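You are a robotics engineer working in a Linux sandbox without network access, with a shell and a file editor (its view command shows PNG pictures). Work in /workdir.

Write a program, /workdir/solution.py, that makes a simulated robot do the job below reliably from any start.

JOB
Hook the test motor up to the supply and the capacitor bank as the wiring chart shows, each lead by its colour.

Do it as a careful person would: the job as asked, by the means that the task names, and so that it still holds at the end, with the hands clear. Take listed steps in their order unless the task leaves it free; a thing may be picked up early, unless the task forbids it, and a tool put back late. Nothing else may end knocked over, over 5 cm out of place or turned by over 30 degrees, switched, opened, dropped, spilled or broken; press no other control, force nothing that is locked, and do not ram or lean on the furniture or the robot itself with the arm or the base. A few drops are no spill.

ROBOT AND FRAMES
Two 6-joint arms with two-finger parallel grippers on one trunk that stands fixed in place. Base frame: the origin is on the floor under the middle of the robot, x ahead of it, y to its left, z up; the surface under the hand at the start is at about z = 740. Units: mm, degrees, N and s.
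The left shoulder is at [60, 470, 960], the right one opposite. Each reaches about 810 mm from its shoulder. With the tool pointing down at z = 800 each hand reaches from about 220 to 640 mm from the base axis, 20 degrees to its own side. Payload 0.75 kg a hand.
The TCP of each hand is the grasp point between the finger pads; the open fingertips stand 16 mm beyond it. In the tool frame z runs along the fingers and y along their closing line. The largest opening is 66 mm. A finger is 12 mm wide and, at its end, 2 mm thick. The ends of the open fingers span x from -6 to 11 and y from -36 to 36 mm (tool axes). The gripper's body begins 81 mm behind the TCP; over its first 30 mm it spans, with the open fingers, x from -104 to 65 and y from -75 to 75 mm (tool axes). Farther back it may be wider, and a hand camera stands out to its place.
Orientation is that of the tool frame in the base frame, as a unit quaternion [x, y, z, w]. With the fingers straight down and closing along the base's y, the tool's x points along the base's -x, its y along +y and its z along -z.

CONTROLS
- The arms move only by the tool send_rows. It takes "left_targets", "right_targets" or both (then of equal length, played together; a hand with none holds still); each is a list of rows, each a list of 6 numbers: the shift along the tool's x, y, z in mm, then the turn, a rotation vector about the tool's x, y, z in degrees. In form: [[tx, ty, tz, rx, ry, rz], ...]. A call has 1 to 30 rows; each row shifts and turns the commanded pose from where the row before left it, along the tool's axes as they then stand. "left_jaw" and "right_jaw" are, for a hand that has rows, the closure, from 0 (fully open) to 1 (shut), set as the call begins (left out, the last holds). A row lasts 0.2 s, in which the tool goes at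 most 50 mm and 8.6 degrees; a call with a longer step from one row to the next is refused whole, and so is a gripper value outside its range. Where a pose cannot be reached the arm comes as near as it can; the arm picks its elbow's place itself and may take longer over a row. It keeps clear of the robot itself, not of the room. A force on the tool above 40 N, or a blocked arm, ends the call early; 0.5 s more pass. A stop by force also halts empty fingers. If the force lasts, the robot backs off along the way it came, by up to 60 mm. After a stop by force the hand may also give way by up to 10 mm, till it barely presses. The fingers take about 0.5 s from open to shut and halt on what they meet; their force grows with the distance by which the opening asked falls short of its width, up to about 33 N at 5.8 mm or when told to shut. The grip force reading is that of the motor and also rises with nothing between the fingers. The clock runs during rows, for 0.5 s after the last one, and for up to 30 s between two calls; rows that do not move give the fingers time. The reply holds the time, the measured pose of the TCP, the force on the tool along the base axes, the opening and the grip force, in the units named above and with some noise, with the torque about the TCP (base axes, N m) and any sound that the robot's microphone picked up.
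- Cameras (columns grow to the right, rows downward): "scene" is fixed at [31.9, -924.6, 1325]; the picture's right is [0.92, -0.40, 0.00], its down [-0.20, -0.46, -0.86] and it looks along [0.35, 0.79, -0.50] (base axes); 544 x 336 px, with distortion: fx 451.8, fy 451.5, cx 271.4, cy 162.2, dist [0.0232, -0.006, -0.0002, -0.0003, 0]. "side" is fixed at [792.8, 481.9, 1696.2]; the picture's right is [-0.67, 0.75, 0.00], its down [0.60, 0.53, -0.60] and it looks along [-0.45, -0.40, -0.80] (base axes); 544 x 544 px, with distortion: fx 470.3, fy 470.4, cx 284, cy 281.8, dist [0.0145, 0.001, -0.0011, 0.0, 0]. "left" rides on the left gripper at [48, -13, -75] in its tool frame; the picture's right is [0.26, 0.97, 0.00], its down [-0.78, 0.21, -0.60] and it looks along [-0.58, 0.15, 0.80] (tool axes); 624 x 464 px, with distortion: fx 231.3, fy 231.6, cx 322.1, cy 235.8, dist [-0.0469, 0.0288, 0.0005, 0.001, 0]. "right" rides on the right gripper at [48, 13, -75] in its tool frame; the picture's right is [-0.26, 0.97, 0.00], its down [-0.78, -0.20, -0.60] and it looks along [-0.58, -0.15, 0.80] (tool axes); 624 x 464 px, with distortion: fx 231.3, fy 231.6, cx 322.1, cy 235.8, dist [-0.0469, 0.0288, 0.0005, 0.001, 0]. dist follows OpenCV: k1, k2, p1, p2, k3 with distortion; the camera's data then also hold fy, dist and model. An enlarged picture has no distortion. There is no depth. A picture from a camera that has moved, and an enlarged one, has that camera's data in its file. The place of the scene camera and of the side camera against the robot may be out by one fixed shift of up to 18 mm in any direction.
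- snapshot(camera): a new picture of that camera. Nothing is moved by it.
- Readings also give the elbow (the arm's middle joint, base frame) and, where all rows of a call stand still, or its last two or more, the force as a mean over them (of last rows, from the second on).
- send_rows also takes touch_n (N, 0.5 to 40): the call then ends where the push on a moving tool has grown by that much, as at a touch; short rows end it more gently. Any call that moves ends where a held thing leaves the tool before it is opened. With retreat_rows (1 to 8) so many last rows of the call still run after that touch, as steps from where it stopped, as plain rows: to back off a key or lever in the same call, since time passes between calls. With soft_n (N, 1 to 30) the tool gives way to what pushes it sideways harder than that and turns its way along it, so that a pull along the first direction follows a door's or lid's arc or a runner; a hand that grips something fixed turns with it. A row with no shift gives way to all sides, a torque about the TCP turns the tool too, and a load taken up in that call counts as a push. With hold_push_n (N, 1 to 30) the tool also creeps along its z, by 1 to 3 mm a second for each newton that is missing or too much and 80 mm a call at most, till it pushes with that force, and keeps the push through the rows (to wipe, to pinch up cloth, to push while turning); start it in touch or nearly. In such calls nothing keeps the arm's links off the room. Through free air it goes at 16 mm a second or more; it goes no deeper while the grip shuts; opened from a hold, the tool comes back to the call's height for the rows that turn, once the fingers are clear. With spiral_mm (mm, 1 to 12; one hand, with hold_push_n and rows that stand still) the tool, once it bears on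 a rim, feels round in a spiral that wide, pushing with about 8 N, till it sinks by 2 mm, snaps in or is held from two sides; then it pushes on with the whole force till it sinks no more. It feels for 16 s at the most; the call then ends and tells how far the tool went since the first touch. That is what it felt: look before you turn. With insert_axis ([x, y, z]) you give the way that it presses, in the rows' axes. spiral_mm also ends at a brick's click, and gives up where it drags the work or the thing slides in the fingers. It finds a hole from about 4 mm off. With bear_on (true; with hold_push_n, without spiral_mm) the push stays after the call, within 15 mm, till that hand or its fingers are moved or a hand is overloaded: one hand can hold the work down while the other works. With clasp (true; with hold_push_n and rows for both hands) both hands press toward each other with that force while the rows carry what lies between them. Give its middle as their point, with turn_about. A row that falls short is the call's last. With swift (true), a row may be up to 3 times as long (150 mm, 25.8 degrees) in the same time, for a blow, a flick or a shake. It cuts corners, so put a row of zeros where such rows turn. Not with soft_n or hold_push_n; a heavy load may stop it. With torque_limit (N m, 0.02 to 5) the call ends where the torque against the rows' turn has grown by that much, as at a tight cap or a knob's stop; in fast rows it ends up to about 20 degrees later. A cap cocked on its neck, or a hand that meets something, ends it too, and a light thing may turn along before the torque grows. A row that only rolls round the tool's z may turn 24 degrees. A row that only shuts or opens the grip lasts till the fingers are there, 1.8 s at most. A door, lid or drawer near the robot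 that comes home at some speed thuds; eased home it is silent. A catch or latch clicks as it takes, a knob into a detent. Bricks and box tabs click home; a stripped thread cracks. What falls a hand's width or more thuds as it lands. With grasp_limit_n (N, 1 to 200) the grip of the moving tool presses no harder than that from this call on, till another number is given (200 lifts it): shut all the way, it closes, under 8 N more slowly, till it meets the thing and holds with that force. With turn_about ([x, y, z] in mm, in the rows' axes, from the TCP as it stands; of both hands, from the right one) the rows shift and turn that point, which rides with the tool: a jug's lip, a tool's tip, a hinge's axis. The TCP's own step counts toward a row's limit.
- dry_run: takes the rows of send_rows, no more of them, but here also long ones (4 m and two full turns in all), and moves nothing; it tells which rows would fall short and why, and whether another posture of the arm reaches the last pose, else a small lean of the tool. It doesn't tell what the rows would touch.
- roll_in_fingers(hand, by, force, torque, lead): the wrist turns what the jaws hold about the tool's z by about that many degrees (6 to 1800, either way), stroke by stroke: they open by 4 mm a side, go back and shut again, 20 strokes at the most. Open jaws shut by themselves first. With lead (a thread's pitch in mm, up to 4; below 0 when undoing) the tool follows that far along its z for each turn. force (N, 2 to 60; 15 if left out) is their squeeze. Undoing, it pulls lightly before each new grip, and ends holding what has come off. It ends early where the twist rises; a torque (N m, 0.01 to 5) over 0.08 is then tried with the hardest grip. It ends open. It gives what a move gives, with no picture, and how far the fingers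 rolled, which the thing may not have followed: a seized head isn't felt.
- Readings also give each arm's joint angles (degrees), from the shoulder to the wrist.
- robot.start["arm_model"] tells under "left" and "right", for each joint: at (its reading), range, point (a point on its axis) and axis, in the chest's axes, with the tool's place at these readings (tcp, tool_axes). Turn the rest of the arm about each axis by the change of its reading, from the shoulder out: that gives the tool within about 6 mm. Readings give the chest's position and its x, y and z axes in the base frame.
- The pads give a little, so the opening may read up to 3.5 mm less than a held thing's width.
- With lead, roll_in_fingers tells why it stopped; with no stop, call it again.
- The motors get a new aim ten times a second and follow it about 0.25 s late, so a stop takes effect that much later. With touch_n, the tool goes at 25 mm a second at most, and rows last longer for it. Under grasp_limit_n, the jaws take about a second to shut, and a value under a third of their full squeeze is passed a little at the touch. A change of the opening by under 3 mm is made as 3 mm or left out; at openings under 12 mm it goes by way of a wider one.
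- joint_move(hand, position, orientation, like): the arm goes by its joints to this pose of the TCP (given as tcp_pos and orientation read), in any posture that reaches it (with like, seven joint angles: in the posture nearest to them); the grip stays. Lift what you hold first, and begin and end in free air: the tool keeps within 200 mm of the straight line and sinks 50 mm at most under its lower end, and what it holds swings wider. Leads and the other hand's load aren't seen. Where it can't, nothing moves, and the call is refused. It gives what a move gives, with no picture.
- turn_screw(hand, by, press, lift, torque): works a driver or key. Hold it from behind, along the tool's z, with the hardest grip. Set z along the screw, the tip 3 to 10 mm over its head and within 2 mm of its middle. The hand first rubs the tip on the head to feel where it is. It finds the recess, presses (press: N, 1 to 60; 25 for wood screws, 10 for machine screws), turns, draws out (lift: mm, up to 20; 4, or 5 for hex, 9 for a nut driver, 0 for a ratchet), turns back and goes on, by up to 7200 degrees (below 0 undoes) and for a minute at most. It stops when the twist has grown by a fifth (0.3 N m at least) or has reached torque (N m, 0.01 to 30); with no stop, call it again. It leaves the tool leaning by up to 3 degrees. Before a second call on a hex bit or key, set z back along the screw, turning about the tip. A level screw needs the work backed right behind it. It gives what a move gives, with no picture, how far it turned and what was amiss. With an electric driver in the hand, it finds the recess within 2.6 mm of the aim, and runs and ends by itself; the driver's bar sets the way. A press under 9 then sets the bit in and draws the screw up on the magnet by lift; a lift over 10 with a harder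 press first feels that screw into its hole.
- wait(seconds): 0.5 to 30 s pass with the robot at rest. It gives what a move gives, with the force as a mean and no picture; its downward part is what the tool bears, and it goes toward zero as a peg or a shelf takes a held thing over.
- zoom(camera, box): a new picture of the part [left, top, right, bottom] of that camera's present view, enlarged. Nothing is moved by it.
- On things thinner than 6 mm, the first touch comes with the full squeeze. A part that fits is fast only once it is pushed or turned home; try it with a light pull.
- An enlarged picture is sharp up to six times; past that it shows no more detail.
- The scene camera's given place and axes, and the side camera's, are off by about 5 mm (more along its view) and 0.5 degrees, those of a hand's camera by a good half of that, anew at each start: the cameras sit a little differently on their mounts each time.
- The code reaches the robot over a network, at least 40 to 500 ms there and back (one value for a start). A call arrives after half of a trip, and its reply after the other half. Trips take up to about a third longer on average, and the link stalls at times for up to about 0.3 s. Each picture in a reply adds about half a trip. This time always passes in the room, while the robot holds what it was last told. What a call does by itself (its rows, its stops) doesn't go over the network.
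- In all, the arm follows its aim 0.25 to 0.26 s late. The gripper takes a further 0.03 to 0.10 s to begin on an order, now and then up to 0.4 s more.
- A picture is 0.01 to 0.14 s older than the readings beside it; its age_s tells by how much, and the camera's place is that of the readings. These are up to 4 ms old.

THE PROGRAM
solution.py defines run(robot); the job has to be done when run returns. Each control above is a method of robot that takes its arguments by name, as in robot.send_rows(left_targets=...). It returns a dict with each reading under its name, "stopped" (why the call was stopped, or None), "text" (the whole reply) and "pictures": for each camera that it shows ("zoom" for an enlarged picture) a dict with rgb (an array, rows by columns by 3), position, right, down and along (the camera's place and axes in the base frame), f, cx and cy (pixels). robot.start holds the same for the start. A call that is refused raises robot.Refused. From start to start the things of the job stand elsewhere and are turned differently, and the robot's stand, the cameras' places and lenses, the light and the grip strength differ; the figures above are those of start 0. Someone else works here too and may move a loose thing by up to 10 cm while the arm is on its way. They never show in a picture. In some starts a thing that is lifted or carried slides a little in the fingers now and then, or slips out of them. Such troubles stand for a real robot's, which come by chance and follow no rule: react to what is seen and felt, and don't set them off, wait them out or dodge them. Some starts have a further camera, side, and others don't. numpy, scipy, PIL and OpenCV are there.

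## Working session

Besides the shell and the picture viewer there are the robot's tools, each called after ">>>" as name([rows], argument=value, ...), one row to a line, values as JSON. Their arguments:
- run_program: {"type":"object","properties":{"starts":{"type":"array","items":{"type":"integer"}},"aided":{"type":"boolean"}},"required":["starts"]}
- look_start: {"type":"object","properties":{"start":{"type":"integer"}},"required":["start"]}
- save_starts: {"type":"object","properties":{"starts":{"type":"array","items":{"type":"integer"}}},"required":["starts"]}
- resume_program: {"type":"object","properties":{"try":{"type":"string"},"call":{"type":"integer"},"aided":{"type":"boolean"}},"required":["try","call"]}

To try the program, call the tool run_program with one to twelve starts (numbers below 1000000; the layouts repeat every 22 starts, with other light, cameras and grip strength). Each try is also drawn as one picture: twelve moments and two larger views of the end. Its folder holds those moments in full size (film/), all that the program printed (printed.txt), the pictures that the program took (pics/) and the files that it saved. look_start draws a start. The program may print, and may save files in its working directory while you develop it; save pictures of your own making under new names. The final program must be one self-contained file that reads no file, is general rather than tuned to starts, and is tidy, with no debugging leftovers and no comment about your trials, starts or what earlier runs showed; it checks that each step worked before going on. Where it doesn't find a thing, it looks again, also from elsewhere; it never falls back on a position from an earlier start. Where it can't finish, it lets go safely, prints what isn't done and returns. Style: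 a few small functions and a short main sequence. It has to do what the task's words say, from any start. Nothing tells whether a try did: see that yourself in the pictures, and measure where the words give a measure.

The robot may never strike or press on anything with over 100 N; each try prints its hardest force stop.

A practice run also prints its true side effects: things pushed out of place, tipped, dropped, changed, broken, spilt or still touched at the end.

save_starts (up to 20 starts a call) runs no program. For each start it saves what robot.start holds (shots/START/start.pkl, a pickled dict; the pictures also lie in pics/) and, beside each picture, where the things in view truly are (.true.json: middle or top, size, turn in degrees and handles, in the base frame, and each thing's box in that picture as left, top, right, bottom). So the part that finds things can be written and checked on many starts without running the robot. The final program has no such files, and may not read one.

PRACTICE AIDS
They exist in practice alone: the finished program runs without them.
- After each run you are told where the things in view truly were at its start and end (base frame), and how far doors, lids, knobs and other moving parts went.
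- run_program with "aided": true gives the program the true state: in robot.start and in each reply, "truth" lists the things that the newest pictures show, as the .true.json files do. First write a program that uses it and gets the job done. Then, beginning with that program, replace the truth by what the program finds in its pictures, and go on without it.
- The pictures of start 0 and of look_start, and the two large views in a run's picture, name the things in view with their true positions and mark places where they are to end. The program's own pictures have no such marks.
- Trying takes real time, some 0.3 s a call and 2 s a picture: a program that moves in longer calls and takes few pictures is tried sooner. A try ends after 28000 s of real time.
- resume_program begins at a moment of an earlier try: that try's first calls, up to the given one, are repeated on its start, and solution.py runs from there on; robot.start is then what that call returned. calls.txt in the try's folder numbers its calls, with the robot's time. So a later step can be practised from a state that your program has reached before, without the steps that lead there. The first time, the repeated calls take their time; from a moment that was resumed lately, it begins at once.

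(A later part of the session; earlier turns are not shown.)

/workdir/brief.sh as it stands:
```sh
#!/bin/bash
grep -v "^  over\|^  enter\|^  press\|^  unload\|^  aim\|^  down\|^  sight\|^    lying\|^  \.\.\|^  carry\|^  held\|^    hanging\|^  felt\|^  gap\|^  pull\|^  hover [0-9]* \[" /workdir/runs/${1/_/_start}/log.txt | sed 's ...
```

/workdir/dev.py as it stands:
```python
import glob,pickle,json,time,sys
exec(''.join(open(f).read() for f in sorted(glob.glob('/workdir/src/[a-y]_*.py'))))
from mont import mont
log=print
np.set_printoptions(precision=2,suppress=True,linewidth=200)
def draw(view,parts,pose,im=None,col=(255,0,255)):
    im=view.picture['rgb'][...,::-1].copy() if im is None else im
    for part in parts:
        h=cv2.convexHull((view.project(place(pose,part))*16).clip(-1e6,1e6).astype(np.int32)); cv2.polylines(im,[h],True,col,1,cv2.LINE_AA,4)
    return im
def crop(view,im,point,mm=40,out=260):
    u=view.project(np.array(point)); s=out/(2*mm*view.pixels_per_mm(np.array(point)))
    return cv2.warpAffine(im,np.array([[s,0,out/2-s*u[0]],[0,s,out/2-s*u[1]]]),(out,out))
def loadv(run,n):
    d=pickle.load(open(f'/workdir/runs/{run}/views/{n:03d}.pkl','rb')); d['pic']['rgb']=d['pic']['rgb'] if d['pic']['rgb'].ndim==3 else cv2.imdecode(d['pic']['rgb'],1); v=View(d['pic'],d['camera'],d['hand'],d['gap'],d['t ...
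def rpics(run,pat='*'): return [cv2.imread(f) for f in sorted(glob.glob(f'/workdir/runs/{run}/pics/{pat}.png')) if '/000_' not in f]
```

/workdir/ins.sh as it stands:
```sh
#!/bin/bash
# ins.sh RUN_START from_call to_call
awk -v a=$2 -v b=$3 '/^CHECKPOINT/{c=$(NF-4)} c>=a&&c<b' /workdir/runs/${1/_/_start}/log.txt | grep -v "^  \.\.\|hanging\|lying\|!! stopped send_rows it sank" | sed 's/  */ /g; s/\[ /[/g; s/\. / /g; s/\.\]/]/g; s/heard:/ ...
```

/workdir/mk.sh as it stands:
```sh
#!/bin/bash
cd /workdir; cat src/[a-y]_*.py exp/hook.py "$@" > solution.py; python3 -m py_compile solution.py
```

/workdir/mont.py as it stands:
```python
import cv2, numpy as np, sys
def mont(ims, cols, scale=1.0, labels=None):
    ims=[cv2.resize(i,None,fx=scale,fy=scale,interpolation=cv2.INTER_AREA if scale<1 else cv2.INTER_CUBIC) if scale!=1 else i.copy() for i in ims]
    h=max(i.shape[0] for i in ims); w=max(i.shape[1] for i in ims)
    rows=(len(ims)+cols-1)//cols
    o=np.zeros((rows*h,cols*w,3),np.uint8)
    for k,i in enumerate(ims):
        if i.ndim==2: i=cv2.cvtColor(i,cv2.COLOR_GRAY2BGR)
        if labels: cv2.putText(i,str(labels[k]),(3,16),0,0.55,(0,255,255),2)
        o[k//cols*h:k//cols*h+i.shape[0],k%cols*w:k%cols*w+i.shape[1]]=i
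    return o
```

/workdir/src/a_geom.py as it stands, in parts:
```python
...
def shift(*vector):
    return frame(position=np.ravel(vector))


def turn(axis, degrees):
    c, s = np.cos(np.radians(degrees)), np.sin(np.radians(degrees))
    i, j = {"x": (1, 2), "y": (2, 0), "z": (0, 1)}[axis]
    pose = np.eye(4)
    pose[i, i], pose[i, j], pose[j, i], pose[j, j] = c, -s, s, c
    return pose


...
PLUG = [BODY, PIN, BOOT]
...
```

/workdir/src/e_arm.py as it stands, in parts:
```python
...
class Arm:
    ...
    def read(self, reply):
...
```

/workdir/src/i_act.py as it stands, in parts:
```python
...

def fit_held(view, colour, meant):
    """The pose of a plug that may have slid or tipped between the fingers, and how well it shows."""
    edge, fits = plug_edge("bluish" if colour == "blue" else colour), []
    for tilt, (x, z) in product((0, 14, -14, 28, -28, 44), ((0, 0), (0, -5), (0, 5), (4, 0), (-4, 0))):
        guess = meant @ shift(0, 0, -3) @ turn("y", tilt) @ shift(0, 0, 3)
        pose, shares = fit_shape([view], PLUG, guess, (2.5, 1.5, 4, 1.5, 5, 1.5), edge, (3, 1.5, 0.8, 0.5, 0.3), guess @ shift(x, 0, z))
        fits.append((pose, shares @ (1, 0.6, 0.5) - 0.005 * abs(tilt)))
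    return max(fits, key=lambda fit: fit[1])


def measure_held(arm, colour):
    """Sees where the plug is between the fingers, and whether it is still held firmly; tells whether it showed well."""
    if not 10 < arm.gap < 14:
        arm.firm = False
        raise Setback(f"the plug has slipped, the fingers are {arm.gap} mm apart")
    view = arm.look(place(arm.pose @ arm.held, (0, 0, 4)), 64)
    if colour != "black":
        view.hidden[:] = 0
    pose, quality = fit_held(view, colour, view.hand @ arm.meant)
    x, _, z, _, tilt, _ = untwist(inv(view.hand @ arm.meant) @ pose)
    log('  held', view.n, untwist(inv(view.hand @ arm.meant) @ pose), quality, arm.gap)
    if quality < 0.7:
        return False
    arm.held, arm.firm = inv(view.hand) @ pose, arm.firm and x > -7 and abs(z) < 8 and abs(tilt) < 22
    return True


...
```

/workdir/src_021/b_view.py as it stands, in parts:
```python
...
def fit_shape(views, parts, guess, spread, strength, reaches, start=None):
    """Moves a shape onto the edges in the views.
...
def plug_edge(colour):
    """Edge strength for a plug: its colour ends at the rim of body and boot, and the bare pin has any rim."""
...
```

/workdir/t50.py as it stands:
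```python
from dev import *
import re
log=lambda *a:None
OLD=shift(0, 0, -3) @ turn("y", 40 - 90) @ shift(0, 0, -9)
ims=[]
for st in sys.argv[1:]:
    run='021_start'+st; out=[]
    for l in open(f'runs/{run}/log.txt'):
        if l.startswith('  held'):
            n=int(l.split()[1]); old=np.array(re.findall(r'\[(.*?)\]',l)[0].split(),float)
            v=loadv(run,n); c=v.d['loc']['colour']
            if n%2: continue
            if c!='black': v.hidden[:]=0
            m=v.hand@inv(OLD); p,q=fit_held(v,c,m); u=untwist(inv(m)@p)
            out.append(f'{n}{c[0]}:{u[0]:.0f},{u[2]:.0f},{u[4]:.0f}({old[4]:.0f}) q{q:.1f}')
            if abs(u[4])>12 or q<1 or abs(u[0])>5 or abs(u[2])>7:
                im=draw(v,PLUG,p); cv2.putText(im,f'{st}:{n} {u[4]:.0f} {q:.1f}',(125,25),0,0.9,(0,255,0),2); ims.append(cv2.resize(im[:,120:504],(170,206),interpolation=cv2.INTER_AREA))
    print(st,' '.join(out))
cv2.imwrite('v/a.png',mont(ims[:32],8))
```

View /workdir/v/a.png

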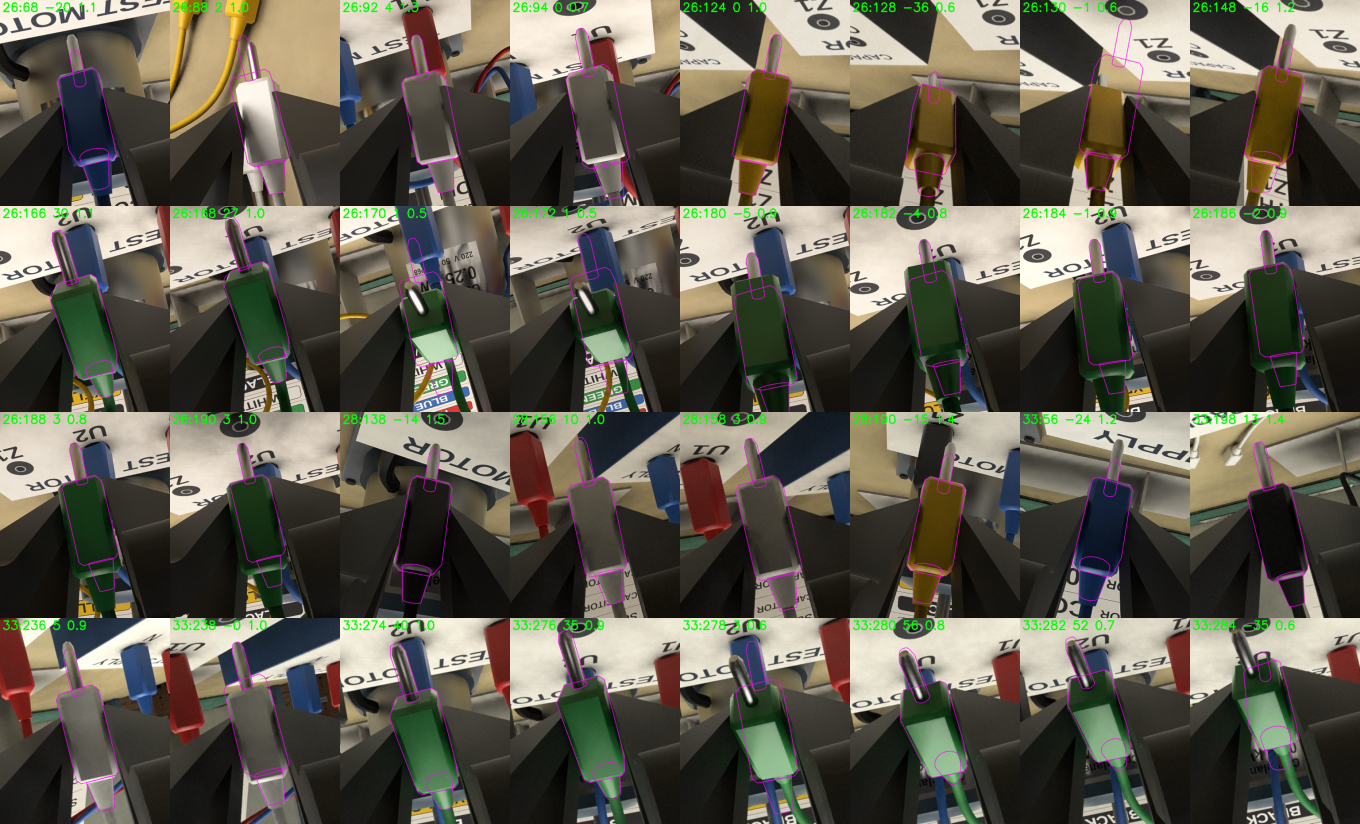

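```bash
cd /workdir && python3 - <<'E'
s=open('src/i_act.py').read()
i,j=s.index('def fit_held('),s.index('def measure_held(')
s=s[:i]+'''def fit_held(view, colour, meant):
    """The pose of a plug that may have slid between the fingers, or has clearly tipped, and how well it shows."""
    edge, fits = plug_edge("bluish" if colour == "blue" else colour), []
    starts = [(0, x, z) for x, z in product((0, -4, 4), (0, -5, 5))] + list(product((30, 45, 60, -40), (0,), (0, -5, 5)))
    for tilt, x, z in starts:
        guess = meant @ shift(0, 0, -3) @ turn("y", tilt) @ shift(0, 0, 3)
        pose, shares = fit_shape([view], PLUG, guess, (2.5, 1.5, 4, 1.5, 5, 1.5), edge, (3, 1.5, 0.8, 0.5, 0.3), guess @ shift(x, 0, z))
        fits.append((pose, shares @ (1, 0.6, 0.5) - 0.25 * (tilt != 0)))
    return max(fits, key=lambda fit: fit[1])


'''+s[j:]
open('src/i_act.py','w').write(s)
E
./mk.sh; python3 t50.py 26 28 33 66 & (grep -n "setback\|CHECK\|plugs\|plan" /tmp/mock9/log.txt | tail -32 | cut -c1-150 | head -14); wait
```

```text
526: plugs []
527: setback no plug is in sight and within reach
528:CHECKPOINT yellow call 1364 clock 0.0 view 407
529: plugs []
530: plugs []
531: plugs []
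532: plugs []
533: plugs []
534: plugs []
535: plugs []
536: plugs []
537: plugs []
538: plugs []
539: plugs []
26 50b:-1,0,5(0) q1.5 64b:-4,-1,3(-3) q1.1 68b:-2,2,-2(-2) q1.0 70b:-0,-1,0(0) q1.1 72b:-4,-1,3(-0) q1.0 74b:-6,3,-2(-1) q1.0 88w:-5,1,2(-1) q1.0 92w:-11,1,4(-1) q1.3 94w:-6,-1,0(-3) q0.7 124y:-3,-1,0(0) q1.0 126y:-3,-1,1(1) q1.1 128y:-4,-4,-39(-5) q0.7 130y:-3,-4,-41(1) q0.7 146y:-2,1,7(7) q1.0 148y:-2,1,2(5) q1.0 150y:-3,-3,1(2) q1.1 152y:-3,-3,1(1) q1.1 166g:0,-3,30(9) q0.9 168g:1,-3,31(15) q0.9 170g:-1,-4,1(-1) q0.5 172g:-0,-3,5(6) q0.6 180g:4,-6,-5(-5) q0.9 182g:1,-5,-4(-5) q0.9 184g:-0,-5,-1(-4) q0.9 186g:1,-6,-2(-11) q0.9 188g:2,-7,3(-4) q0.8 190g:2,-7,3(-8) q1.0
28 28r:-3,0,6(1) q1.3 32r:-1,-0,-0(-0) q1.3 34r:-1,-0,-1(-1) q1.3 36r:-3,0,6(1) q1.4 38r:-3,0,6(2) q1.4 126b:-1,1,4(0) q1.7 132b:-2,1,2(2) q1.5 134b:-3,1,2(2) q1.5 136b:-2,-0,-4(-4) q1.6 138b:-4,0,-4(-4) q1.5 140b:-2,1,5(0) q1.6 142b:-2,1,5(-0) q1.7 152w:-1,3,5(0) q1.6 156w:-2,3,6(3) q1.0 158w:1,2,3(-0) q0.9 160w:-1,1,-2(-2) q1.2 162w:-0,1,-3(-3) q1.4 186y:-2,0,4(-1) q1.2 190y:-0,-0,-0(-0) q1.4 192y:-0,0,-1(-1) q1.4 194y:-4,0,2(1) q1.3 196y:-3,0,3(-0) q1.2
33 46b:-4,0,5(0) q1.2 50b:-1,-4,0(0) q1.1 52b:-0,-4,-2(-2) q1.0 54b:-5,-0,2(-0) q1.3 56b:-5,-0,3(0) q1.2 186b:-2,-2,3(-2) q1.6 190b:0,1,2(2) q1.7 192b:2,0,0(0) q1.7 194b:1,1,2(2) q1.7 196b:1,1,2(1) q1.7 198b:-4,-3,7(1) q1.4 200b:-2,-3,8(-2) q1.4 228w:-3,1,6(-2) q1.5 232w:-3,2,7(-0) q1.1 234w:-2,0,7(1) q1.0 236w:-4,0,5(5) q0.9 238w:-1,2,-0(3) q1.0 240w:2,-4,-10(-10) q1.4 242w:2,-4,-11(-10) q1.4 244w:2,-5,0(0) q1.5 246w:2,-5,-0(0) q1.2 248w:1,-5,3(2) q1.4 250w:2,-5,1(-1) q1.2 252w:2,-5,4(4) q1.3 254w:3,-5,-1(-1) q1.3 274g:5,-4,40(2) q0.9 276g:4,-4,35(-0) q0.8 278g:0,-6,57(4) q0.8 280g:2,-5,58(-1) q0.7 282g:-0,-4,53(-1) q0.7 284g:1,-4,57(-3) q0.7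 286g:1,-4,57(2) q0.8 288g:1,-5,3(-0) q0.7 318y:-3,1,6(2) q1.3 322y:1,1,0(0) q1.2 324y:1,0,-0(-0) q1.2 326y:-4,0,8(3) q1.2 328y:-4,0,8(3) q1.3
66 26r:0,3,6(1) q1.2 30r:2,1,1(1) q1.2 32r:2,1,1(-2) q1.2 34r:-1,3,3(0) q1.3 36r:-0,3,6(2) q1.3 132w:-4,-0,1(1) q1.1 134w:-3,-1,2(2) q1.1 136w:-5,-0,-2(-1) q0.8 138w:-4,-1,-2(-2) q0.8 140w:-1,-1,-2(-2) q1.2 142w:-1,0,-5(-4) q1.3
```

```bash
cd /workdir && cp -r src src_022
```

```text
(no output)
```

>>> run_program(starts=[25,31,37,48], aided=true)

```text
start 25: the program ran to its end; ended at 2919 s after 1428 calls; force stops 4, the hardest at 44 N; side effects: none; picture: runs/022_start25/film.png
truly, at the start (base frame, mm): red test lead middle [474.0, 316.0, 743.0]; red test plug middle [601.0, 275.0, 746.0], turned -118.0 degrees; red test plug middle [580.0, 235.0, 746.0], turned -118.0 degrees; blue test lead middle [387.0, 450.0, 743.0]; blue test plug middle [514.0, 407.0, 746.0], turned -118.0 degrees; blue test plug middle [492.0, 368.0, 746.0], turned -118.0 degrees; green test lead middle [428.0, 153.0, 743.0]; green test plug middle [550.0, 151.0, 746.0], turned -83.0 degrees; green test plug middle [556.0, 106.0, 746.0], turned -83.0 degrees; white test lead middle [435.0, -362.0, 743.0]; white test plug middle [494.0, -256.0, 746.0], turned -92.0 degrees; white test plug middle [493.0, -301.0, 746.0], turned -92.0 degrees; black test lead middle [535.0, -482.0, 743.0]; black test plug middle [637.0, -416.0, 746.0], turned -115.0 degrees; black test plug middle [618.0, -457.0, 746.0], turned -115.0 degrees; yellow test lead middle [389.0, -496.0, 743.0]
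truly, at the end (base frame, mm): red test lead middle [469.0, -16.0, 863.0]; red test plug middle [401.0, 65.0, 803.0], turned 88.0 degrees; red test plug middle [401.0, -58.0, 795.0], turned -10.0 degrees; blue test lead middle [477.0, -45.0, 865.0]; blue test plug middle [401.0, -100.0, 795.0], turned -20.0 degrees; blue test plug middle [401.0, 23.0, 804.0], turned 87.0 degrees; green test lead middle [423.0, -30.0, 893.0]; green test plug middle [361.0, 23.0, 803.0], turned 21.0 degrees; green test plug middle [361.0, -100.0, 795.0], turned 1.0 degrees; white test lead middle [316.0, 36.0, 796.0]; white test plug middle [293.0, -59.0, 749.0], turned -84.0 degrees; white test plug middle [361.0, -58.0, 796.0], turned -105.0 degrees; black test lead middle [460.0, -193.0, 827.0]; black test plug middle [401.0, -142.0, 795.0], turned 119.0 degrees; black test plug middle [401.0, -223.0, 803.0], turned 91.0 degrees; yellow test lead middle [427.0, -165.0, 892.0]
Not done: the green lead is not plugged into EARTH.

start 31: the program ran to its end; ended at 2398 s after 1274 calls; force stops 6, the hardest at 40 N; side effects: none; picture: runs/022_start31/film.png
truly, at the start (base frame, mm): red test lead middle [427.0, 368.0, 743.0]; red test plug middle [525.0, 459.0, 746.0], turned -57.0 degrees; red test plug middle [550.0, 422.0, 746.0], turned -57.0 degrees; blue test lead middle [282.0, 560.0, 743.0]; blue test plug middle [407.0, 606.0, 746.0], turned -79.0 degrees; blue test plug middle [416.0, 562.0, 746.0], turned -79.0 degrees; green test lead middle [443.0, 230.0, 753.0]; green test plug middle [555.0, 257.0, 746.0], turned -88.0 degrees; green test plug middle [557.0, 212.0, 746.0], turned -88.0 degrees; white test lead middle [386.0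, -196.0, 743.0]; white test plug middle [503.0, -127.0, 746.0], turned -91.0 degrees; white test plug middle [502.0, -172.0, 746.0], turned -91.0 degrees; black test lead middle [383.0, -450.0, 743.0]; black test plug middle [515.0, -427.0, 746.0], turned -90.0 degrees; black test plug middle [515.0, -472.0, 746.0], turned -90.0 degrees; yellow test lead middle [334.0, -374.0, 743.0]
truly, at the end (base frame, mm): red test lead middle [412.0, 145.0, 816.0]; red test plug middle [351.0, 215.0, 804.0], turned 97.0 degrees; red test plug middle [351.0, 92.0, 795.0], turned 16.0 degrees; blue test lead middle [416.0, 114.0, 820.0]; blue test plug middle [351.0, 173.0, 803.0], turned 97.0 degrees; blue test plug middle [351.0, 50.0, 795.0], turned 7.0 degrees; green test lead middle [376.0, 124.0, 872.0]; green test plug middle [311.0, 50.0, 795.0], turned 51.0 degrees; green test plug middle [311.0, 173.0, 803.0], turned 149.0 degrees; white test lead middle [384.0, 161.0, 824.0]; white test plug middle [311.0, 215.0, 803.0], turned 38.0 degrees; white test plug middle [311.0, 92.0, 795.0], turned -41.0 degrees; black test lead middle [423.0, -23.0, 841.0]; black test plug middle [351.0, 8.0, 795.0], turned -171.0 degrees; black test plug middle [351.0, -73.0, 803.0], turned 91.0 degrees; yellow test lead middle [371.0, -16.0, 901.0]

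start 37: the program ran to its end; ended at 2860 s after 1492 calls; force stops 5, the hardest at 40 N; side effects: none; picture: runs/022_start37/film.png
truly, at the start (base frame, mm): red test lead middle [517.0, 313.0, 743.0]; red test plug middle [612.0, 408.0, 746.0], turned -55.0 degrees; red test plug middle [638.0, 371.0, 746.0], turned -55.0 degrees; blue test lead middle [389.0, 462.0, 743.0]; blue test plug middle [495.0, 544.0, 746.0], turned -62.0 degrees; blue test plug middle [516.0, 504.0, 746.0], turned -62.0 degrees; green test lead middle [513.0, 284.0, 745.0]; green test plug middle [615.0, 244.0, 746.0], turned -56.0 degrees; green test plug middle [527.0, 161.0, 746.0], turned -91.0 degrees; white test lead middle [492.0, -238.0, 743.0]; white test plug middle [580.0, -166.0, 746.0], turned -114.0 degrees; white test plug middle [562.0, -207.0, 746.0], turned -114.0 degrees; black test lead middle [414.0, -547.0, 743.0]; black test plug middle [528.0, -476.0, 746.0], turned -67.0 degrees; black test plug middle [545.0, -517.0, 746.0], turned -67.0 degrees; yellow test lead middle [468.0, -328.0, 743.0]
truly, at the end (base frame, mm): red test lead middle [519.0, 94.0, 829.0]; red test plug middle [451.0, 165.0, 803.0], turned 90.0 degrees; red test plug middle [451.0, 42.0, 795.0], turned 9.0 degrees; blue test lead middle [505.0, 53.0, 906.0]; blue test plug middle [451.0, 0.0, 795.0], turned -1.0 degrees; blue test plug middle [451.0, 123.0, 803.0], turned 96.0 degrees; green test lead middle [418.0, 31.0, 893.0]; green test plug middle [411.0, 0.0, 795.0], turned -90.0 degrees; green test plug middle [411.0, 123.0, 804.0], turned 98.0 degrees; white test lead middle [480.0, 77.0, 871.0]; white test plug middle [411.0, 165.0, 803.0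], turned -1.0 degrees; white test plug middle [411.0, 42.0, 795.0], turned -80.0 degrees; black test lead middle [523.0, -62.0, 880.0]; black test plug middle [451.0, -123.0, 803.0], turned 90.0 degrees; black test plug middle [451.0, -42.0, 795.0], turned 168.0 degrees; yellow test lead middle [486.0, -105.0, 854.0]

start 48: the program ran to its end; ended at 2526 s after 1439 calls; force stops 0; side effects: none; picture: runs/022_start48/film.png
truly, at the start (base frame, mm): red test lead middle [564.0, 274.0, 743.0]; red test plug middle [694.0, 304.0, 746.0], turned -87.0 degrees; red test plug middle [696.0, 259.0, 746.0], turned -87.0 degrees; blue test lead middle [498.0, 445.0, 743.0]; blue test plug middle [630.0, 424.0, 746.0], turned -109.0 degrees; blue test plug middle [616.0, 381.0, 746.0], turned -109.0 degrees; green test lead middle [458.0, 211.0, 743.0]; green test plug middle [566.0, 222.0, 746.0], turned -64.0 degrees; green test plug middle [586.0, 182.0, 746.0], turned -64.0 degrees; white test lead middle [403.0, -309.0, 743.0]; white test plug middle [536.0, -297.0, 746.0], turned -95.0 degrees; white test plug middle [533.0, -342.0, 746.0], turned -95.0 degrees; black test lead middle [547.0, -433.0, 743.0]; black test plug middle [669.0, -378.0, 746.0], turned -75.0 degrees; black test plug middle [681.0, -421.0, 746.0], turned -75.0 degrees; yellow test lead middle [557.0, -202.0, 764.0]
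truly, at the end (base frame, mm): red test lead middle [567.0, 40.0, 891.0]; red test plug middle [501.0, -8.0, 795.0], turned 2.0 degrees; red test plug middle [501.0, 115.0, 803.0], turned 89.0 degrees; blue test lead middle [558.0, -3.0, 901.0]; blue test plug middle [501.0, -50.0, 795.0], turned 11.0 degrees; blue test plug middle [501.0, 73.0, 803.0], turned 54.0 degrees; green test lead middle [534.0, 12.0, 883.0]; green test plug middle [461.0, 73.0, 803.0], turned 88.0 degrees; green test plug middle [461.0, -50.0, 795.0], turned 171.0 degrees; white test lead middle [497.0, 89.0, 870.0]; white test plug middle [461.0, 115.0, 803.0], turned -179.0 degrees; white test plug middle [461.0, -8.0, 795.0], turned 90.0 degrees; black test lead middle [306.0, -213.0, 746.0]; black test plug middle [355.0, -77.0, 746.0], turned 165.0 degrees; black test plug middle [395.0, -228.0, 748.0], turned 47.0 degrees; yellow test lead middle [534.0, -133.0, 853.0]
Not done: the black lead is not plugged into COM.
Not done: the black lead is not plugged into Z1.
```

```bash
cd /workdir && ./brief.sh 022_25 | grep -v "^ plugs\|^ catch\|upstream\|it sank" | cut -c1-130
```

```text
panel [402  -92  788  0  0  0]
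[403.3 -99.4 786.6 0  0  0.3] [-0.5 -0.1 0.4 1.1 -1.1 0.9 2.8 -1  -1.6 -0.1 0.2 0.1] [-0.8 0.1 0.1 2  -1.3 1.5 1.4 -0.4 5.1 -0.2 -
['black', 'blue', 'red', 'yellow', 'green', 'white']
CP black call 39 clock 100.4 view 17
 plan -8.86 right (35, 0, 0) [9.6 42.3 95.3 -60.2 23  -97.1]
CP black call 67 clock 142.4 view 29
 hang 446.94 [-7.6 -13  8.3]
CP black call 98 clock 208.9 view 35
 setback the fingers did not close on the hanging plug
CP black call 126 clock 265.5 view 39
 setback the fingers did not close on the hanging plug
CP black call 147 clock 300.4 view 43
 setback the fingers did not close on the hanging plug
CP black call 170 clock 337.5 view 47
 hang 452.21 [-0.8 -3.7 -4.8]
CP black call 194 clock 382.2 view 53
 seated Z1 True
CP black call 250 clock 508.2 view 65
 seated COM True
CP blue call 290 clock 580.1 view 73
 plan -2.46 left (35, 0, 0) [8  29.1 126.8 129.4 15.5 31.6]
CP blue call 310 clock 617.2 view 79
 hang 451.73 [4.3 8.2 6  ]
CP blue call 342 clock 693.7 view 85
 seated U2 True
CP blue call 363 clock 733.6 view 89
 seated N True
CP red call 384 clock 775.6 view 93
 plan -3.5 left (28, 0, 0) [18.4 43.3 89.7 11.7 20.6 158.9]
CP red call 406 clock 813.8 view 101
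 hang 452.94 [-2.7 -2.9 4.8]
CP red call 436 clock 886.8 view 107
 seated U1 True
CP red call 457 clock 929.4 view 111
 seated 230 V True
CP yellow call 478 clock 969.5 view 115
 plan 0.0 right (35, 0, 0) [-7.7 31.1 121.3 96.5 20.1 50.8]
 hover 124 None
 setback the plug is not where it was
CP yellow call 500 clock 1005.9 view 125
 plan 0.0 right (35, 0, 0) [-7.4 30.9 121.8 99.3 19.3 49.6]
 hover 134 None
 setback the plug is not where it was
CP yellow call 521 clock 1032.7 view 135
 plan -2.67 right (35, 8, 0) [-2.7 29.9 124.4 105.2 19.3 44.3]
 hover 144 None
 setback the plug is not where it was
CP yellow call 542 clock 1059.3 view 145
 plan -7.32 right (35, -8, 0) [2.8 28.9 127  150.6 13.4 17.4]
 hover 154 None
 setback the plug is not where it was
CP yellow call 563 clock 1087.4 view 155
 plan -2.41 right (35, 0, 0) [0.1 29.2 126.1 126.3 15.6 33  ]
 hover 164 None
 setback the plug is not where it was
CP yellow call 584 clock 1115.5 view 165
 plan -4.0 right (35, 0, 12) [-5.7 30.6 122.9 94  25.2 66.1]
CP yellow call 611 clock 1152.2 view 177
 hang 455.34 [-8.4 -1.7 3.2]
CP yellow call 643 clock 1229.2 view 183
 seated Z2 True
CP yellow call 670 clock 1284.6 view 187
 seated 20 uF True
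CP green call 693 clock 1326.7 view 191
 plan -18.0 left (15, 0, 0) [37.8 53.2 65  -14.7 52.8 -127.9]
CP green call 710 clock 1354.4 view 196
 hang 451.54 [-13.5 9.5 11.5]
CP green call 739 clock 1419.5 view 201
 hang 453.12 [-19.1 23.3 -1.8]
CP green call 769 clock 1486.4 view 207
 seated PE True
CP green call 795 clock 1537.5 view 211
 seated EARTH True
CP white call 814 clock 1581.7 view 215
 plan -19.88 right (0, 0, 0) [22.8 38.6 93.5 -2  49.1 -158.3]
CP white call 852 clock 1650.5 view 231
 hang 439.81 [-15.3 -1.6 17.9]
CP white call 880 clock 1712.5 view 236
 setback the fingers did not close on the hanging plug
CP white call 908 clock 1769.8 view 240
 setback the lead cannot be raised
CP white call 912 clock 1774.2 view 240
 hang 437.87 [-35.7 -43.9 2.5]
CP white call 934 clock 1817.9 view 245
 hang 447.29 [-20.8 25  -10  ]
CP white call 963 clock 1883.5 view 251
 seated TH True
CP white call 985 clock 1924.0 view 255
 setback the plug does not go in
CP white call 1055 clock 2087.6 view 271
CP white call 1072 clock 2120.5 view 272
 hang 451.46 [-7.7 13.7 -9.2]
CP white call 1102 clock 2191.1 view 278
 seated TH True
CP white call 1124 clock 2245.3 view 282
 seated TEMP True
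 inspect 286 {'115 V': np.float64(1.0), '230 V': np.float64(0.6), 'N': np.float64(0.5), 'AUX': np.float64(0.0), 'TEMP': np.float64
 inspect 287 {'115 V': np.float64(0.0), '230 V': np.float64(0.0), 'N': np.float64(0.0), 'AUX': np.float64(0.0), 'TEMP': np.float64
CP green call 1151 clock 2310.4 view 288
CP green call 1165 clock 2336.6 view 289
 hang 451.95 [53.9 -14.4 0.1]
CP green call 1196 clock 2406.6 view 295
 seated PE True
CP green call 1214 clock 2447.7 view 299
 setback the plug does not sit well between the fingers
CP green call 1223 clock 2462.8 view 300
CP green call 1237 clock 2491.7 view 301
 !! stopped send_rows force at 40 N (the reading move
 setback stopped in row 11 (left hand): force at 40 N 
CP green call 1242 clock 2499.0 view 301
 !! stopped send_rows force at 40 N (the reading move
 setback stopped in row 5 (left hand): force at 40 N 
CP green call 1247 clock 2505.3 view 301
 !! stopped send_rows force at 44 N (the reading move
 setback stopped in row 4 (left hand): force at 44 N 
CP green call 1252 clock 2511.3 view 301
 !! stopped send_rows force at 40 N (the reading move
 setback stopped in row 4 (left hand): force at 40 N 
CP green call 1257 clock 2517.3 view 301
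 hang 463.68 [-14.4 1.2 -3.2]
CP green call 1288 clock 2587.1 view 307
 seated PE True
CP green call 1306 clock 2627.2 view 311
 seated EARTH True
 inspect 315 {'115 V': np.float64(1.0), '230 V': np.float64(0.6), 'N': np.float64(0.5), 'AUX': np.float64(0.0), 'TEMP': np.float64
 inspect 316 {'115 V': np.float64(0.0), '230 V': np.float64(0.0), 'N': np.float64(0.0), 'AUX': np.float64(0.0), 'TEMP': np.float64
CP green call 1336 clock 2705.8 view 317
CP green call 1350 clock 2732.0 view 318
 hang 464.13 [-18.4 11.2 -0.4]
CP green call 1382 clock 2804.2 view 324
 seated PE True
CP green call 1402 clock 2846.8 view 328
 seated EARTH True
 inspect 332 {'115 V': np.float64(1.0), '230 V': np.float64(0.6), 'N': np.float64(0.5), 'AUX': np.float64(0.0), 'TEMP': np.float64
 inspect 333 {'115 V': np.float64(0.0), '230 V': np.float64(0.0), 'N': np.float64(0.0), 'AUX': np.float64(0.0), 'TEMP': np.float64
```

```bash
cd /workdir && for s in 31 37 48; do echo == $s; ./brief.sh 022_$s | grep -v "^ plugs\|^ catch\|upstream\|it sank\|^ hang\|^ plan\|inspect\|^panel\|^\[4\|^\[3\|^\[5" | cut -c1-90 | sed 's/CP \(...\)[a-z]* call \([0-9]*\) clock [0-9.]* view \([0-9]*\)/\1@\2v\3/; s/ setback / SB:/; s/ seated / OK:/; s/ True//' | tr '\n' ' ' | sed 's/the fingers did not close on the hanging plug/noclose/g; s/the plug is not where it was/moved/g'; echo; done; grep -h inspect runs/022_*/log.txt | sed "s/np.float64//g; s/[()']//g" | cut -c1-230
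```

```text
== 31
['red', 'blue', 'black', 'white', 'green', 'yellow'] red@43v19 red@64v26 red@93v32  OK:U1 red@115v36  OK:230 V blu@132v40 blu@160v49 blu@193v55  OK:U2 blu@232v63  OK:N bla@252v67 bla@277v79 bla@306v85  OK:Z1 bla@344v93  OK:COM whi@366v97 whi@407v119  SB:noclose whi@436v123 whi@458v128 whi@489v134  SB:the plug does not sit well between the fingers whi@532v143 whi@562v149  OK:TH whi@586v153  SB:the plug does not sit well between the fingers whi@631v165  !! stopped send_rows the arm was blocked; the commanded pose is now the measured bear whi@653v166 whi@684v172  OK:TH whi@729v180  OK:TEMP gre@754v184 gre@780v193 gre@811v199 gre@840v205 gre@869v211  OK:PE gre@893v215  OK:EARTH yel@913v219 yel@941v231 yel@970v237  OK:Z2 yel@992v241  SB:the plug does not go in yel@1052v257  SB:the plug is no longer in its socket yel@1069v258  !! stopped send_rows force at 40 N (the reading move  SB:stopped in row 10 (right hand): force at 40 N  yel@1075v258  !! stopped send_rows force at 40 N (the reading move  SB:stopped in row 5 (right hand): force at 40 N  yel@1080v258  !! stopped send_rows force at 40 N (the reading move  SB:stopped in row 5 (right hand): force at 40 N  yel@1085v258  !! stopped send_rows force at 40 N (the reading move  SB:stopped in row 5 (right hand): force at 40 N  yel@1090v258  !! stopped send_rows force at 40 N (the reading move  SB:stopped in row 5 (right hand): force at 40 N  yel@1095v258  !! stopped send_rows force at 40 N (the reading move  SB:stopped in row 5 (right hand): force at 40 N  yel@1111v260 yel@1137v272  SB:the lead cannot be raised yel@1142v272  SB:the lead cannot be raised yel@1147v272  SB:the hanging plug is not in sight yel@1168v275  SB:the lead cannot be raised yel@1172v275 yel@1194v280 yel@1223v286  OK:Z2 yel@1245v290  OK:20 uF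 
== 37
['red', 'black', 'blue', 'white', 'yellow', 'green'] red@43v19 red@68v27 red@98v33  OK:U1 red@119v37  OK:230 V bla@141v41 bla@170v54 bla@200v60  OK:Z1 bla@221v64  OK:COM blu@244v68 blu@273v79 blu@302v85  OK:U2 blu@323v89  OK:N whi@344v93 whi@365v99 whi@393v104 whi@421v109 whi@452v115  OK:TH whi@474v119  OK:TEMP yel@501v123 yel@526v134 yel@555v140 yel@586v146  OK:Z2 yel@626v154  OK:20 uF gre@647v158  SB:the fingers did not close on the plug alone gre@676v163  SB:the fingers did not close on the plug alone gre@707v170 gre@734v179  SB:noclose gre@764v183  SB:the lead cannot be raised gre@768v183  SB:the lead cannot be raised gre@772v183 gre@795v188 gre@825v194  SB:the hanging plug is not in sight gre@843v196  SB:the hanging plug is not in sight gre@855v198  SB:the hanging plug is not in sight gre@881v202 gre@906v211  SB:the lead cannot be raised gre@911v211 gre@941v216 gre@972v222  SB:the plug does not sit well between the fingers gre@985v226  SB:noclose gre@1014v230 gre@1038v236  SB:the plug does not sit well between the fingers gre@1051v240 gre@1081v246  SB:the plug does not sit well between the fingers gre@1096v250  SB:noclose gre@1125v254 gre@1148v260  SB:the plug does not sit well between the fingers gre@1157v261 gre@1187v267  SB:the plug does not sit well between the fingers gre@1226v274  hover 285 None  SB:moved gre@1253v286 gre@1281v297 gre@1311v302 gre@1341v308  !! stopped send_rows force at 40 N (the reading move  !! stopped send_rows force at 40 N (the reading move  !! stopped send_rows force at 40 N (the reading move  !! stopped send_rows force at 40 N (the reading move  !! stopped send_rows force at 40 N (the reading move  SB:the plug does not go in gre@1419v324 gre@1448v330  OK:PE gre@1470v334  OK:EARTH 
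== 48
['red', 'black', 'blue', 'yellow', 'green', 'white'] red@39v17 red@62v26  !! stopped send_rows the held thing left the tool; the commanded pose is now the move  SB:stopped in row 7 (left hand): the held thing left the tool; the commanded pose is red@69v26 red@98v39 red@129v45  OK:U1 red@150v49  OK:230 V bla@172v53 bla@197v65  SB:the hanging plug is not in sight bla@216v67  SB:the hanging plug is not in sight bla@228v69  SB:the hanging plug is not in sight bla@240v71  SB:the hanging plug is not in sight bla@252v73  SB:the hanging plug is not in sight bla@264v75  SB:the hanging plug is not in sight bla@276v77  SB:the hanging plug is not in sight bla@288v79  SB:the hanging plug is not in sight blu@307v81 blu@329v88 blu@360v94  OK:U2 blu@380v98  OK:N yel@402v102 yel@420v108 yel@448v113  SB:noclose yel@475v117  SB:noclose yel@497v121 yel@521v127  OK:Z2 yel@545v131  OK:20 uF gre@569v135 gre@589v142 gre@619v147 gre@649v152 gre@679v158  OK:PE gre@702v162  SB:the plug does not sit well between the fingers gre@744v173  !! stopped send_rows the arm was blocked; the commanded pose is now the measured bear gre@760v174 gre@790v180  OK:PE gre@812v184  SB:the plug does not sit well between the fingers gre@850v193 gre@870v194 gre@901v200  OK:PE gre@925v204  OK:EARTH whi@948v208  SB:the fingers did not close on the plug alone whi@1016v239  SB:the fingers did not close on the plug alone whi@1048v250 whi@1073v262 whi@1105v268  OK:TH whi@1128v272  OK:TEMP bla@1153v277 bla@1183v290  SB:the hanging plug is not in sight bla@1203v292  SB:the hanging plug is not in sight bla@1215v294  SB:the hanging plug is not in sight bla@1227v296  SB:the hanging plug is not in sight bla@1239v298  SB:the hanging plug is not in sight bla@1251v300  SB:the hanging plug is not in sight bla@1263v302  SB:the hanging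 plug is not in sight bla@1275v304  SB:the hanging plug is not in sight bla@1298v307 bla@1327v320  SB:the hanging plug is not in sight bla@1345v322  SB:the hanging plug is not in sight bla@1357v324  SB:the hanging plug is not in sight bla@1369v326  SB:the hanging plug is not in sight bla@1381v328  SB:the hanging plug is not in sight bla@1393v330  SB:the hanging plug is not in sight bla@1405v332  SB:the hanging plug is not in sight bla@1417v334  SB:the hanging plug is not in sight 
  inspect 286 {115 V: 1.0, 230 V: 0.6, N: 0.5, AUX: 0.0, TEMP: 0.0, EARTH: 0.9, U1: 0.6, U2: 0.4, Z1: 0.5, TH: 0.2, PE: 0.5, Z2: 0.7, COM: 0.0, 12 uF: 0.0, 16 uF: 0.0, 20 uF: 0.0, 25 uF: 0.0, 30 uF: 0.0}
  inspect 287 {115 V: 0.0, 230 V: 0.0, N: 0.0, AUX: 0.0, TEMP: 0.0, EARTH: 0.0, U1: 0.5, U2: 0.5, Z1: 0.4, TH: 0.7, PE: 0.5, Z2: 0.5, COM: 0.5, 12 uF: 0.8, 16 uF: 1.0, 20 uF: 0.4, 25 uF: 1.0, 30 uF: 1.0}
  inspect 315 {115 V: 1.0, 230 V: 0.6, N: 0.5, AUX: 0.0, TEMP: 0.0, EARTH: 1.0, U1: 0.6, U2: 0.5, Z1: 0.5, TH: 0.3, PE: 0.5, Z2: 0.7, COM: 0.0, 12 uF: 0.0, 16 uF: 0.0, 20 uF: 0.0, 25 uF: 0.0, 30 uF: 0.0}
  inspect 316 {115 V: 0.0, 230 V: 0.0, N: 0.0, AUX: 0.0, TEMP: 0.0, EARTH: 0.0, U1: 0.6, U2: 0.5, Z1: 0.3, TH: 0.5, PE: 0.6, Z2: 0.4, COM: 0.6, 12 uF: 1.0, 16 uF: 1.0, 20 uF: 0.4, 25 uF: 1.0, 30 uF: 1.0}
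  inspect 332 {115 V: 1.0, 230 V: 0.6, N: 0.5, AUX: 0.0, TEMP: 0.0, EARTH: 1.0, U1: 0.6, U2: 0.4, Z1: 0.5, TH: 0.3, PE: 0.4, Z2: 0.5, COM: 0.0, 12 uF: 0.0, 16 uF: 0.0, 20 uF: 0.0, 25 uF: 0.0, 30 uF: 0.0}
  inspect 333 {115 V: 0.0, 230 V: 0.0, N: 0.0, AUX: 0.0, TEMP: 0.0, EARTH: 0.0, U1: 0.6, U2: 0.5, Z1: 0.3, TH: 0.5, PE: 0.6, Z2: 0.6, COM: 0.6, 12 uF: 1.0, 16 uF: 1.0, 20 uF: 0.4, 25 uF: 1.0, 30 uF: 1.0}
  inspect 258 {115 V: 0.8, 230 V: 0.4, N: 0.7, AUX: 1.0, TEMP: 0.5, EARTH: 0.6, U1: 0.4, U2: 0.5, Z1: 0.6, TH: 0.5, PE: 0.7, Z2: 0.5, COM: 0.0, 12 uF: 0.0, 16 uF: 0.0, 20 uF: 0.0, 25 uF: 0.0, 30 uF: 0.0}
  inspect 259 {115 V: 0.0, 230 V: 0.0, N: 0.0, AUX: 0.0, TEMP: 0.0, EARTH: 0.0, U1: 0.6, U2: 0.5, Z1: 0.6, TH: 0.4, PE: 0.6, Z2: 0.7, COM: 0.5, 12 uF: 1.0, 16 uF: 1.0, 20 uF: 1.0, 25 uF: 1.0, 30 uF: 1.0}
  inspect 294 {115 V: 0.8, 230 V: 0.3, N: 0.4, AUX: 1.0, TEMP: 0.5, EARTH: 0.7, U1: 0.4, U2: 0.5, Z1: 0.6, TH: 0.4, PE: 0.7, Z2: 0.5, COM: 0.0, 12 uF: 0.0, 16 uF: 0.0, 20 uF: 0.0, 25 uF: 0.0, 30 uF: 0.0}
  inspect 295 {115 V: 0.0, 230 V: 0.0, N: 0.0, AUX: 0.0, TEMP: 0.0, EARTH: 0.0, U1: 0.6, U2: 0.5, Z1: 0.5, TH: 0.3, PE: 0.7, Z2: 0.7, COM: 0.5, 12 uF: 1.0, 16 uF: 1.0, 20 uF: 0.4, 25 uF: 1.0, 30 uF: 1.0}
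  inspect 200 {115 V: 1.0, 230 V: 0.5, N: 0.6, AUX: 1.0, TEMP: 0.6, EARTH: 1.0, U1: 0.6, U2: 0.5, Z1: 0.6, TH: 0.5, PE: 1.0, Z2: 0.5, COM: 0.0, 12 uF: 0.0, 16 uF: 0.0, 20 uF: 0.0, 25 uF: 0.0, 30 uF: 0.0}
  inspect 201 {115 V: 0.0, 230 V: 0.0, N: 0.0, AUX: 0.0, TEMP: 0.0, EARTH: 0.0, U1: 0.6, U2: 0.5, Z1: 0.2, TH: 0.5, PE: 1.0, Z2: 0.6, COM: 0.8, 12 uF: 1.0, 16 uF: 1.0, 20 uF: 0.4, 25 uF: 1.0, 30 uF: 1.0}
  inspect 272 {115 V: 1.0, 230 V: 0.5, N: 0.6, AUX: 1.0, TEMP: 0.6, EARTH: 1.0, U1: 0.6, U2: 0.6, Z1: 0.5, TH: 0.4, PE: 1.0, Z2: 0.5, COM: 0.0, 12 uF: 0.0, 16 uF: 0.0, 20 uF: 0.0, 25 uF: 0.0, 30 uF: 0.0}
  inspect 273 {115 V: 0.0, 230 V: 0.0, N: 0.0, AUX: 0.0, TEMP: 0.0, EARTH: 0.0, U1: 0.6, U2: 0.5, Z1: 0.4, TH: 0.5, PE: 0.8, Z2: 0.5, COM: 0.7, 12 uF: 1.0, 16 uF: 1.0, 20 uF: 0.5, 25 uF: 1.0, 30 uF: 1.0}
  inspect 338 {115 V: 1.0, 230 V: 0.5, N: 0.4, AUX: 1.0, TEMP: 0.6, EARTH: 0.5, U1: 0.5, U2: 0.6, Z1: 0.5, TH: 0.4, PE: 0.7, Z2: 0.4, COM: 0.0, 12 uF: 0.0, 16 uF: 0.0, 20 uF: 0.0, 25 uF: 0.0, 30 uF: 0.0}
  inspect 339 {115 V: 0.0, 230 V: 0.0, N: 0.0, AUX: 0.0, TEMP: 0.0, EARTH: 0.0, U1: 0.6, U2: 0.5, Z1: 0.4, TH: 0.6, PE: 0.5, Z2: 0.6, COM: 0.6, 12 uF: 1.0, 16 uF: 1.0, 20 uF: 0.5, 25 uF: 0.0, 30 uF: 0.0}
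  inspect 276 {115 V: 0.0, 230 V: 0.0, N: 0.0, AUX: 0.0, TEMP: 0.0, EARTH: 0.0, U1: 0.5, U2: 0.6, Z1: 0.8, TH: 0.7, PE: 0.5, Z2: 0.4, COM: 0.8, 12 uF: 1.0, 16 uF: 1.0, 20 uF: 0.4, 25 uF: 0.0, 30 uF: 0.0}
  inspect 306 {115 V: 0.0, 230 V: 0.0, N: 0.0, AUX: 0.0, TEMP: 0.0, EARTH: 0.0, U1: 0.5, U2: 0.5, Z1: 0.8, TH: 0.7, PE: 0.4, Z2: 0.4, COM: 0.6, 12 uF: 1.0, 16 uF: 1.0, 20 uF: 0.5, 25 uF: 1.0, 30 uF: 1.0}
  inspect 336 {115 V: 0.0, 230 V: 0.0, N: 0.0, AUX: 0.0, TEMP: 0.0, EARTH: 0.0, U1: 0.5, U2: 0.5, Z1: 0.9, TH: 0.7, PE: 0.5, Z2: 0.5, COM: 0.7, 12 uF: 1.0, 16 uF: 1.0, 20 uF: 0.5, 25 uF: 1.0, 30 uF: 1.0}
```

```bash
cd /workdir && python3 - <<'E'
from dev import *
v=loadv('022_start25',86); t=v.d['truth']; print(type(t),len(t),v.d['caller']); 
for x in t:
    if 'blue' in x['name']: print(x)
E
./ins.sh 022_25 98 194; grep "hanging" runs/022_start25/log.txt | head -16 | sed 's/  */ /g'
```

```text
<class 'list'> 16 loose_view
{'name': 'blue test lead', 'centre': [463.0, 12.0, 954.0], 'corners': [[400.0, -101.0, 892.0], [485.0, 133.0, 960.0], [454.0, 161.0, 930.0], [396.0, -103.0, 869.0]], 'top_z': 1000.0}
{'name': 'blue test plug', 'centre': [396.0, -103.0, 830.0], 'size': [13.0, 13.0, 42.0], 'yaw': -19.0, 'tilt': 1, 'foot_top_z': [809.0, 851.0]}
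{'name': 'blue test plug', 'centre': [447.0, 163.0, 902.0], 'size': [13.0, 13.0, 42.0], 'yaw': 83.0, 'tilt': 16, 'foot_top_z': [880.0, 925.0]}
CHECKPOINT black call 98 clock 208.9 view 35
 catch [-0.5 0.4 0.4 -0 -0.1 0.4] [54.6 26.5 92.6 62.1 44.3 -98.5]
 gap 16.6
CHECKPOINT black call 126 clock 265.5 view 39
 catch [1 -0.4 -0.2 0.1 -0 -0.1] [52.7 22.6 97.5 63.3 44.7 -101.6]
 gap 17.0
CHECKPOINT black call 147 clock 300.4 view 43
 catch [0.3 1.2 0.4 -0 0 -0.2] [57 32.6 84.7 60.7 42 -95.9]
 gap 17.0
CHECKPOINT black call 170 clock 337.5 view 47
 catch [0.2 0.7 -0.1 -0 0.3 0.1] [63.3 14.3 115.8 114.7 6.7 -125.3]
 gap 11.8
 hang 452.21 [-0.8 -3.7 -4.8]
 held 51 [-1 0.5 0.9 -0.1 -6.9 2.1] 1.72 11.8
 held 52 [0.9 0.3 0.4 1.2 -1.4 -0 ] 1.64 11.8
 hanging [29, 30] [275.3 -62.4 924. ] [-12.4 -8. 9.6 2. -11.4 -8. ] score 1.09 [0.7 0.3 0.3]
 hanging [29, 30, 31] [276. -64.4 924.6] [-2.1 0.7 -0.6 3.3 12.8 -6.3] score 1.09 [0.7 0.4 0.8]
 hanging [30, 31, 32] [275.6 -62.1 926.3] [ 2.3 -0.3 -1.7 2.6 7.2 -8.3] score 1.08 [0.8 0.4 0.4]
 hanging [35, 36] [277.9 -45.2 923.9] [ 4.8 -5.4 9.7 -7.2 -2.7 -26.5] score 1.06 [1. 0.9 0.9]
 hanging [35, 36, 37] [278.1 -44.2 924.5] [ 0.9 0.2 -0.5 -7.4 3.5 62.2] score 1.06 [0.9 0.7 0.9]
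 hanging [36, 37, 38] [278.7 -46.9 922.9] [-2.7 0.7 1.5 -6.9 4.5 58.4] score 0.99 [0.8 0.6 0.7]
 setback the fingers did not close on the hanging plug
 hanging [39, 40] [280.2 -24.1 932.8] [ -4.1 -3. 20.8 -6.9 -4.6 -31.1] score 0.94 [0.9 0.9 0.9]
 hanging [39, 40, 41] [280.4 -23.1 933.3] [ 1. 0.2 -0.6 -7.1 -5. -28.1] score 0.96 [0.8 0.7 0.8]
 hanging [40, 41, 42] [281. -25.5 931.8] [-2.4 0.6 1.5 -8. 3.1 58.7] score 0.88 [0.9 0.7 0.7]
 setback the fingers did not close on the hanging plug
 hanging [43, 44] [281.6 -82.2 911.1] [ -2.2 -1.6 17.5 -7. -5.2 -25.4] score 0.89 [0.9 0.7 0.9]
 hanging [43, 44, 45] [281.9 -81.1 911.7] [ 1.1 0.2 -0.7 -6.3 -6.7 -29. ] score 0.88 [0.7 0.5 0.7]
 hanging [44, 45, 46] [282.6 -83.7 910.1] [-2.6 0.7 1.6 -8.7 2.2 59.8] score 0.82 [0.8 0.6 0.7]
 setback the fingers did not close on the hanging plug
 hanging [47, 48] [281.4 -2.3 913.2] [ -2.3 -1.8 20.4 -7.1 -4.6 -27.6] score 0.97 [1. 1. 0.9]
```

```bash
cd /workdir && cat t34.py ov.py; ls runs/022_start25/over | head -30
```

```text
from dev import *
import sys
ims=[]
for a in sys.argv[1:]:
    if '_' in a: run=a.replace('_','_start'); continue
    n=int(a); v=loadv(run,n); im=v.picture['rgb'][...,::-1].copy(); pl=v.d['loc'].get('plug')
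    if pl is not None: im=draw(v,PLUG,pl,im)
    cv2.putText(im,run[9:]+':'+str(n),(5,25),0,0.9,(0,255,0),2); ims.append(cv2.resize(im,(312,232),interpolation=cv2.INTER_AREA))
cv2.imwrite('v/a.png',mont(ims,4))
import cv2,glob,sys
from mont import mont
ims=[]; w=420; cols=3
for a in sys.argv[1:]:
    if a.startswith('w='): w=int(a[2:]); continue
    if a.startswith('cols='): cols=int(a[5:]); continue
    if '_' in a: r=a.replace('_','_start'); continue
    fs=sorted(glob.glob(f'runs/{r}/over/*'))
    f=fs[-1] if a=='end' else min(fs,key=lambda f:abs(int(f.split('/')[-1][:4])-int(a)))
    ims.append((f,r))
out=[]
for f,r in ims:
    im=cv2.resize(cv2.imread(f),(w,int(w*.8)),interpolation=cv2.INTER_AREA); cv2.putText(im,r[9:]+':'+f.split('/')[-1][:-4],(3,14),0,.5,(0,255,255),1); out.append(im)
cv2.imwrite('v/a.png',mont(out,cols))
0069_rolled.jpg
0071_lifted.jpg
0073_circled.jpg
0093_rolled.jpg
0095_aside.jpg
0102_rolled.jpg
0104_changed.jpg
0123_setback.jpg
0144_setback.jpg
0167_setback.jpg
0189_rolled.jpg
0191_aside.jpg
0196_carried.jpg
0248_released.jpg
0252_carried.jpg
0287_released.jpg
0289_black.jpg
0313_rolled.jpg
0315_lifted.jpg
0317_circled.jpg
0337_rolled.jpg
0339_aside.jpg
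0344_carried.jpg
0361_released.jpg
0365_carried.jpg
0381_released.jpg
0383_blue.jpg
0409_rolled.jpg
0411_lifted.jpg
0413_circled.jpg
```

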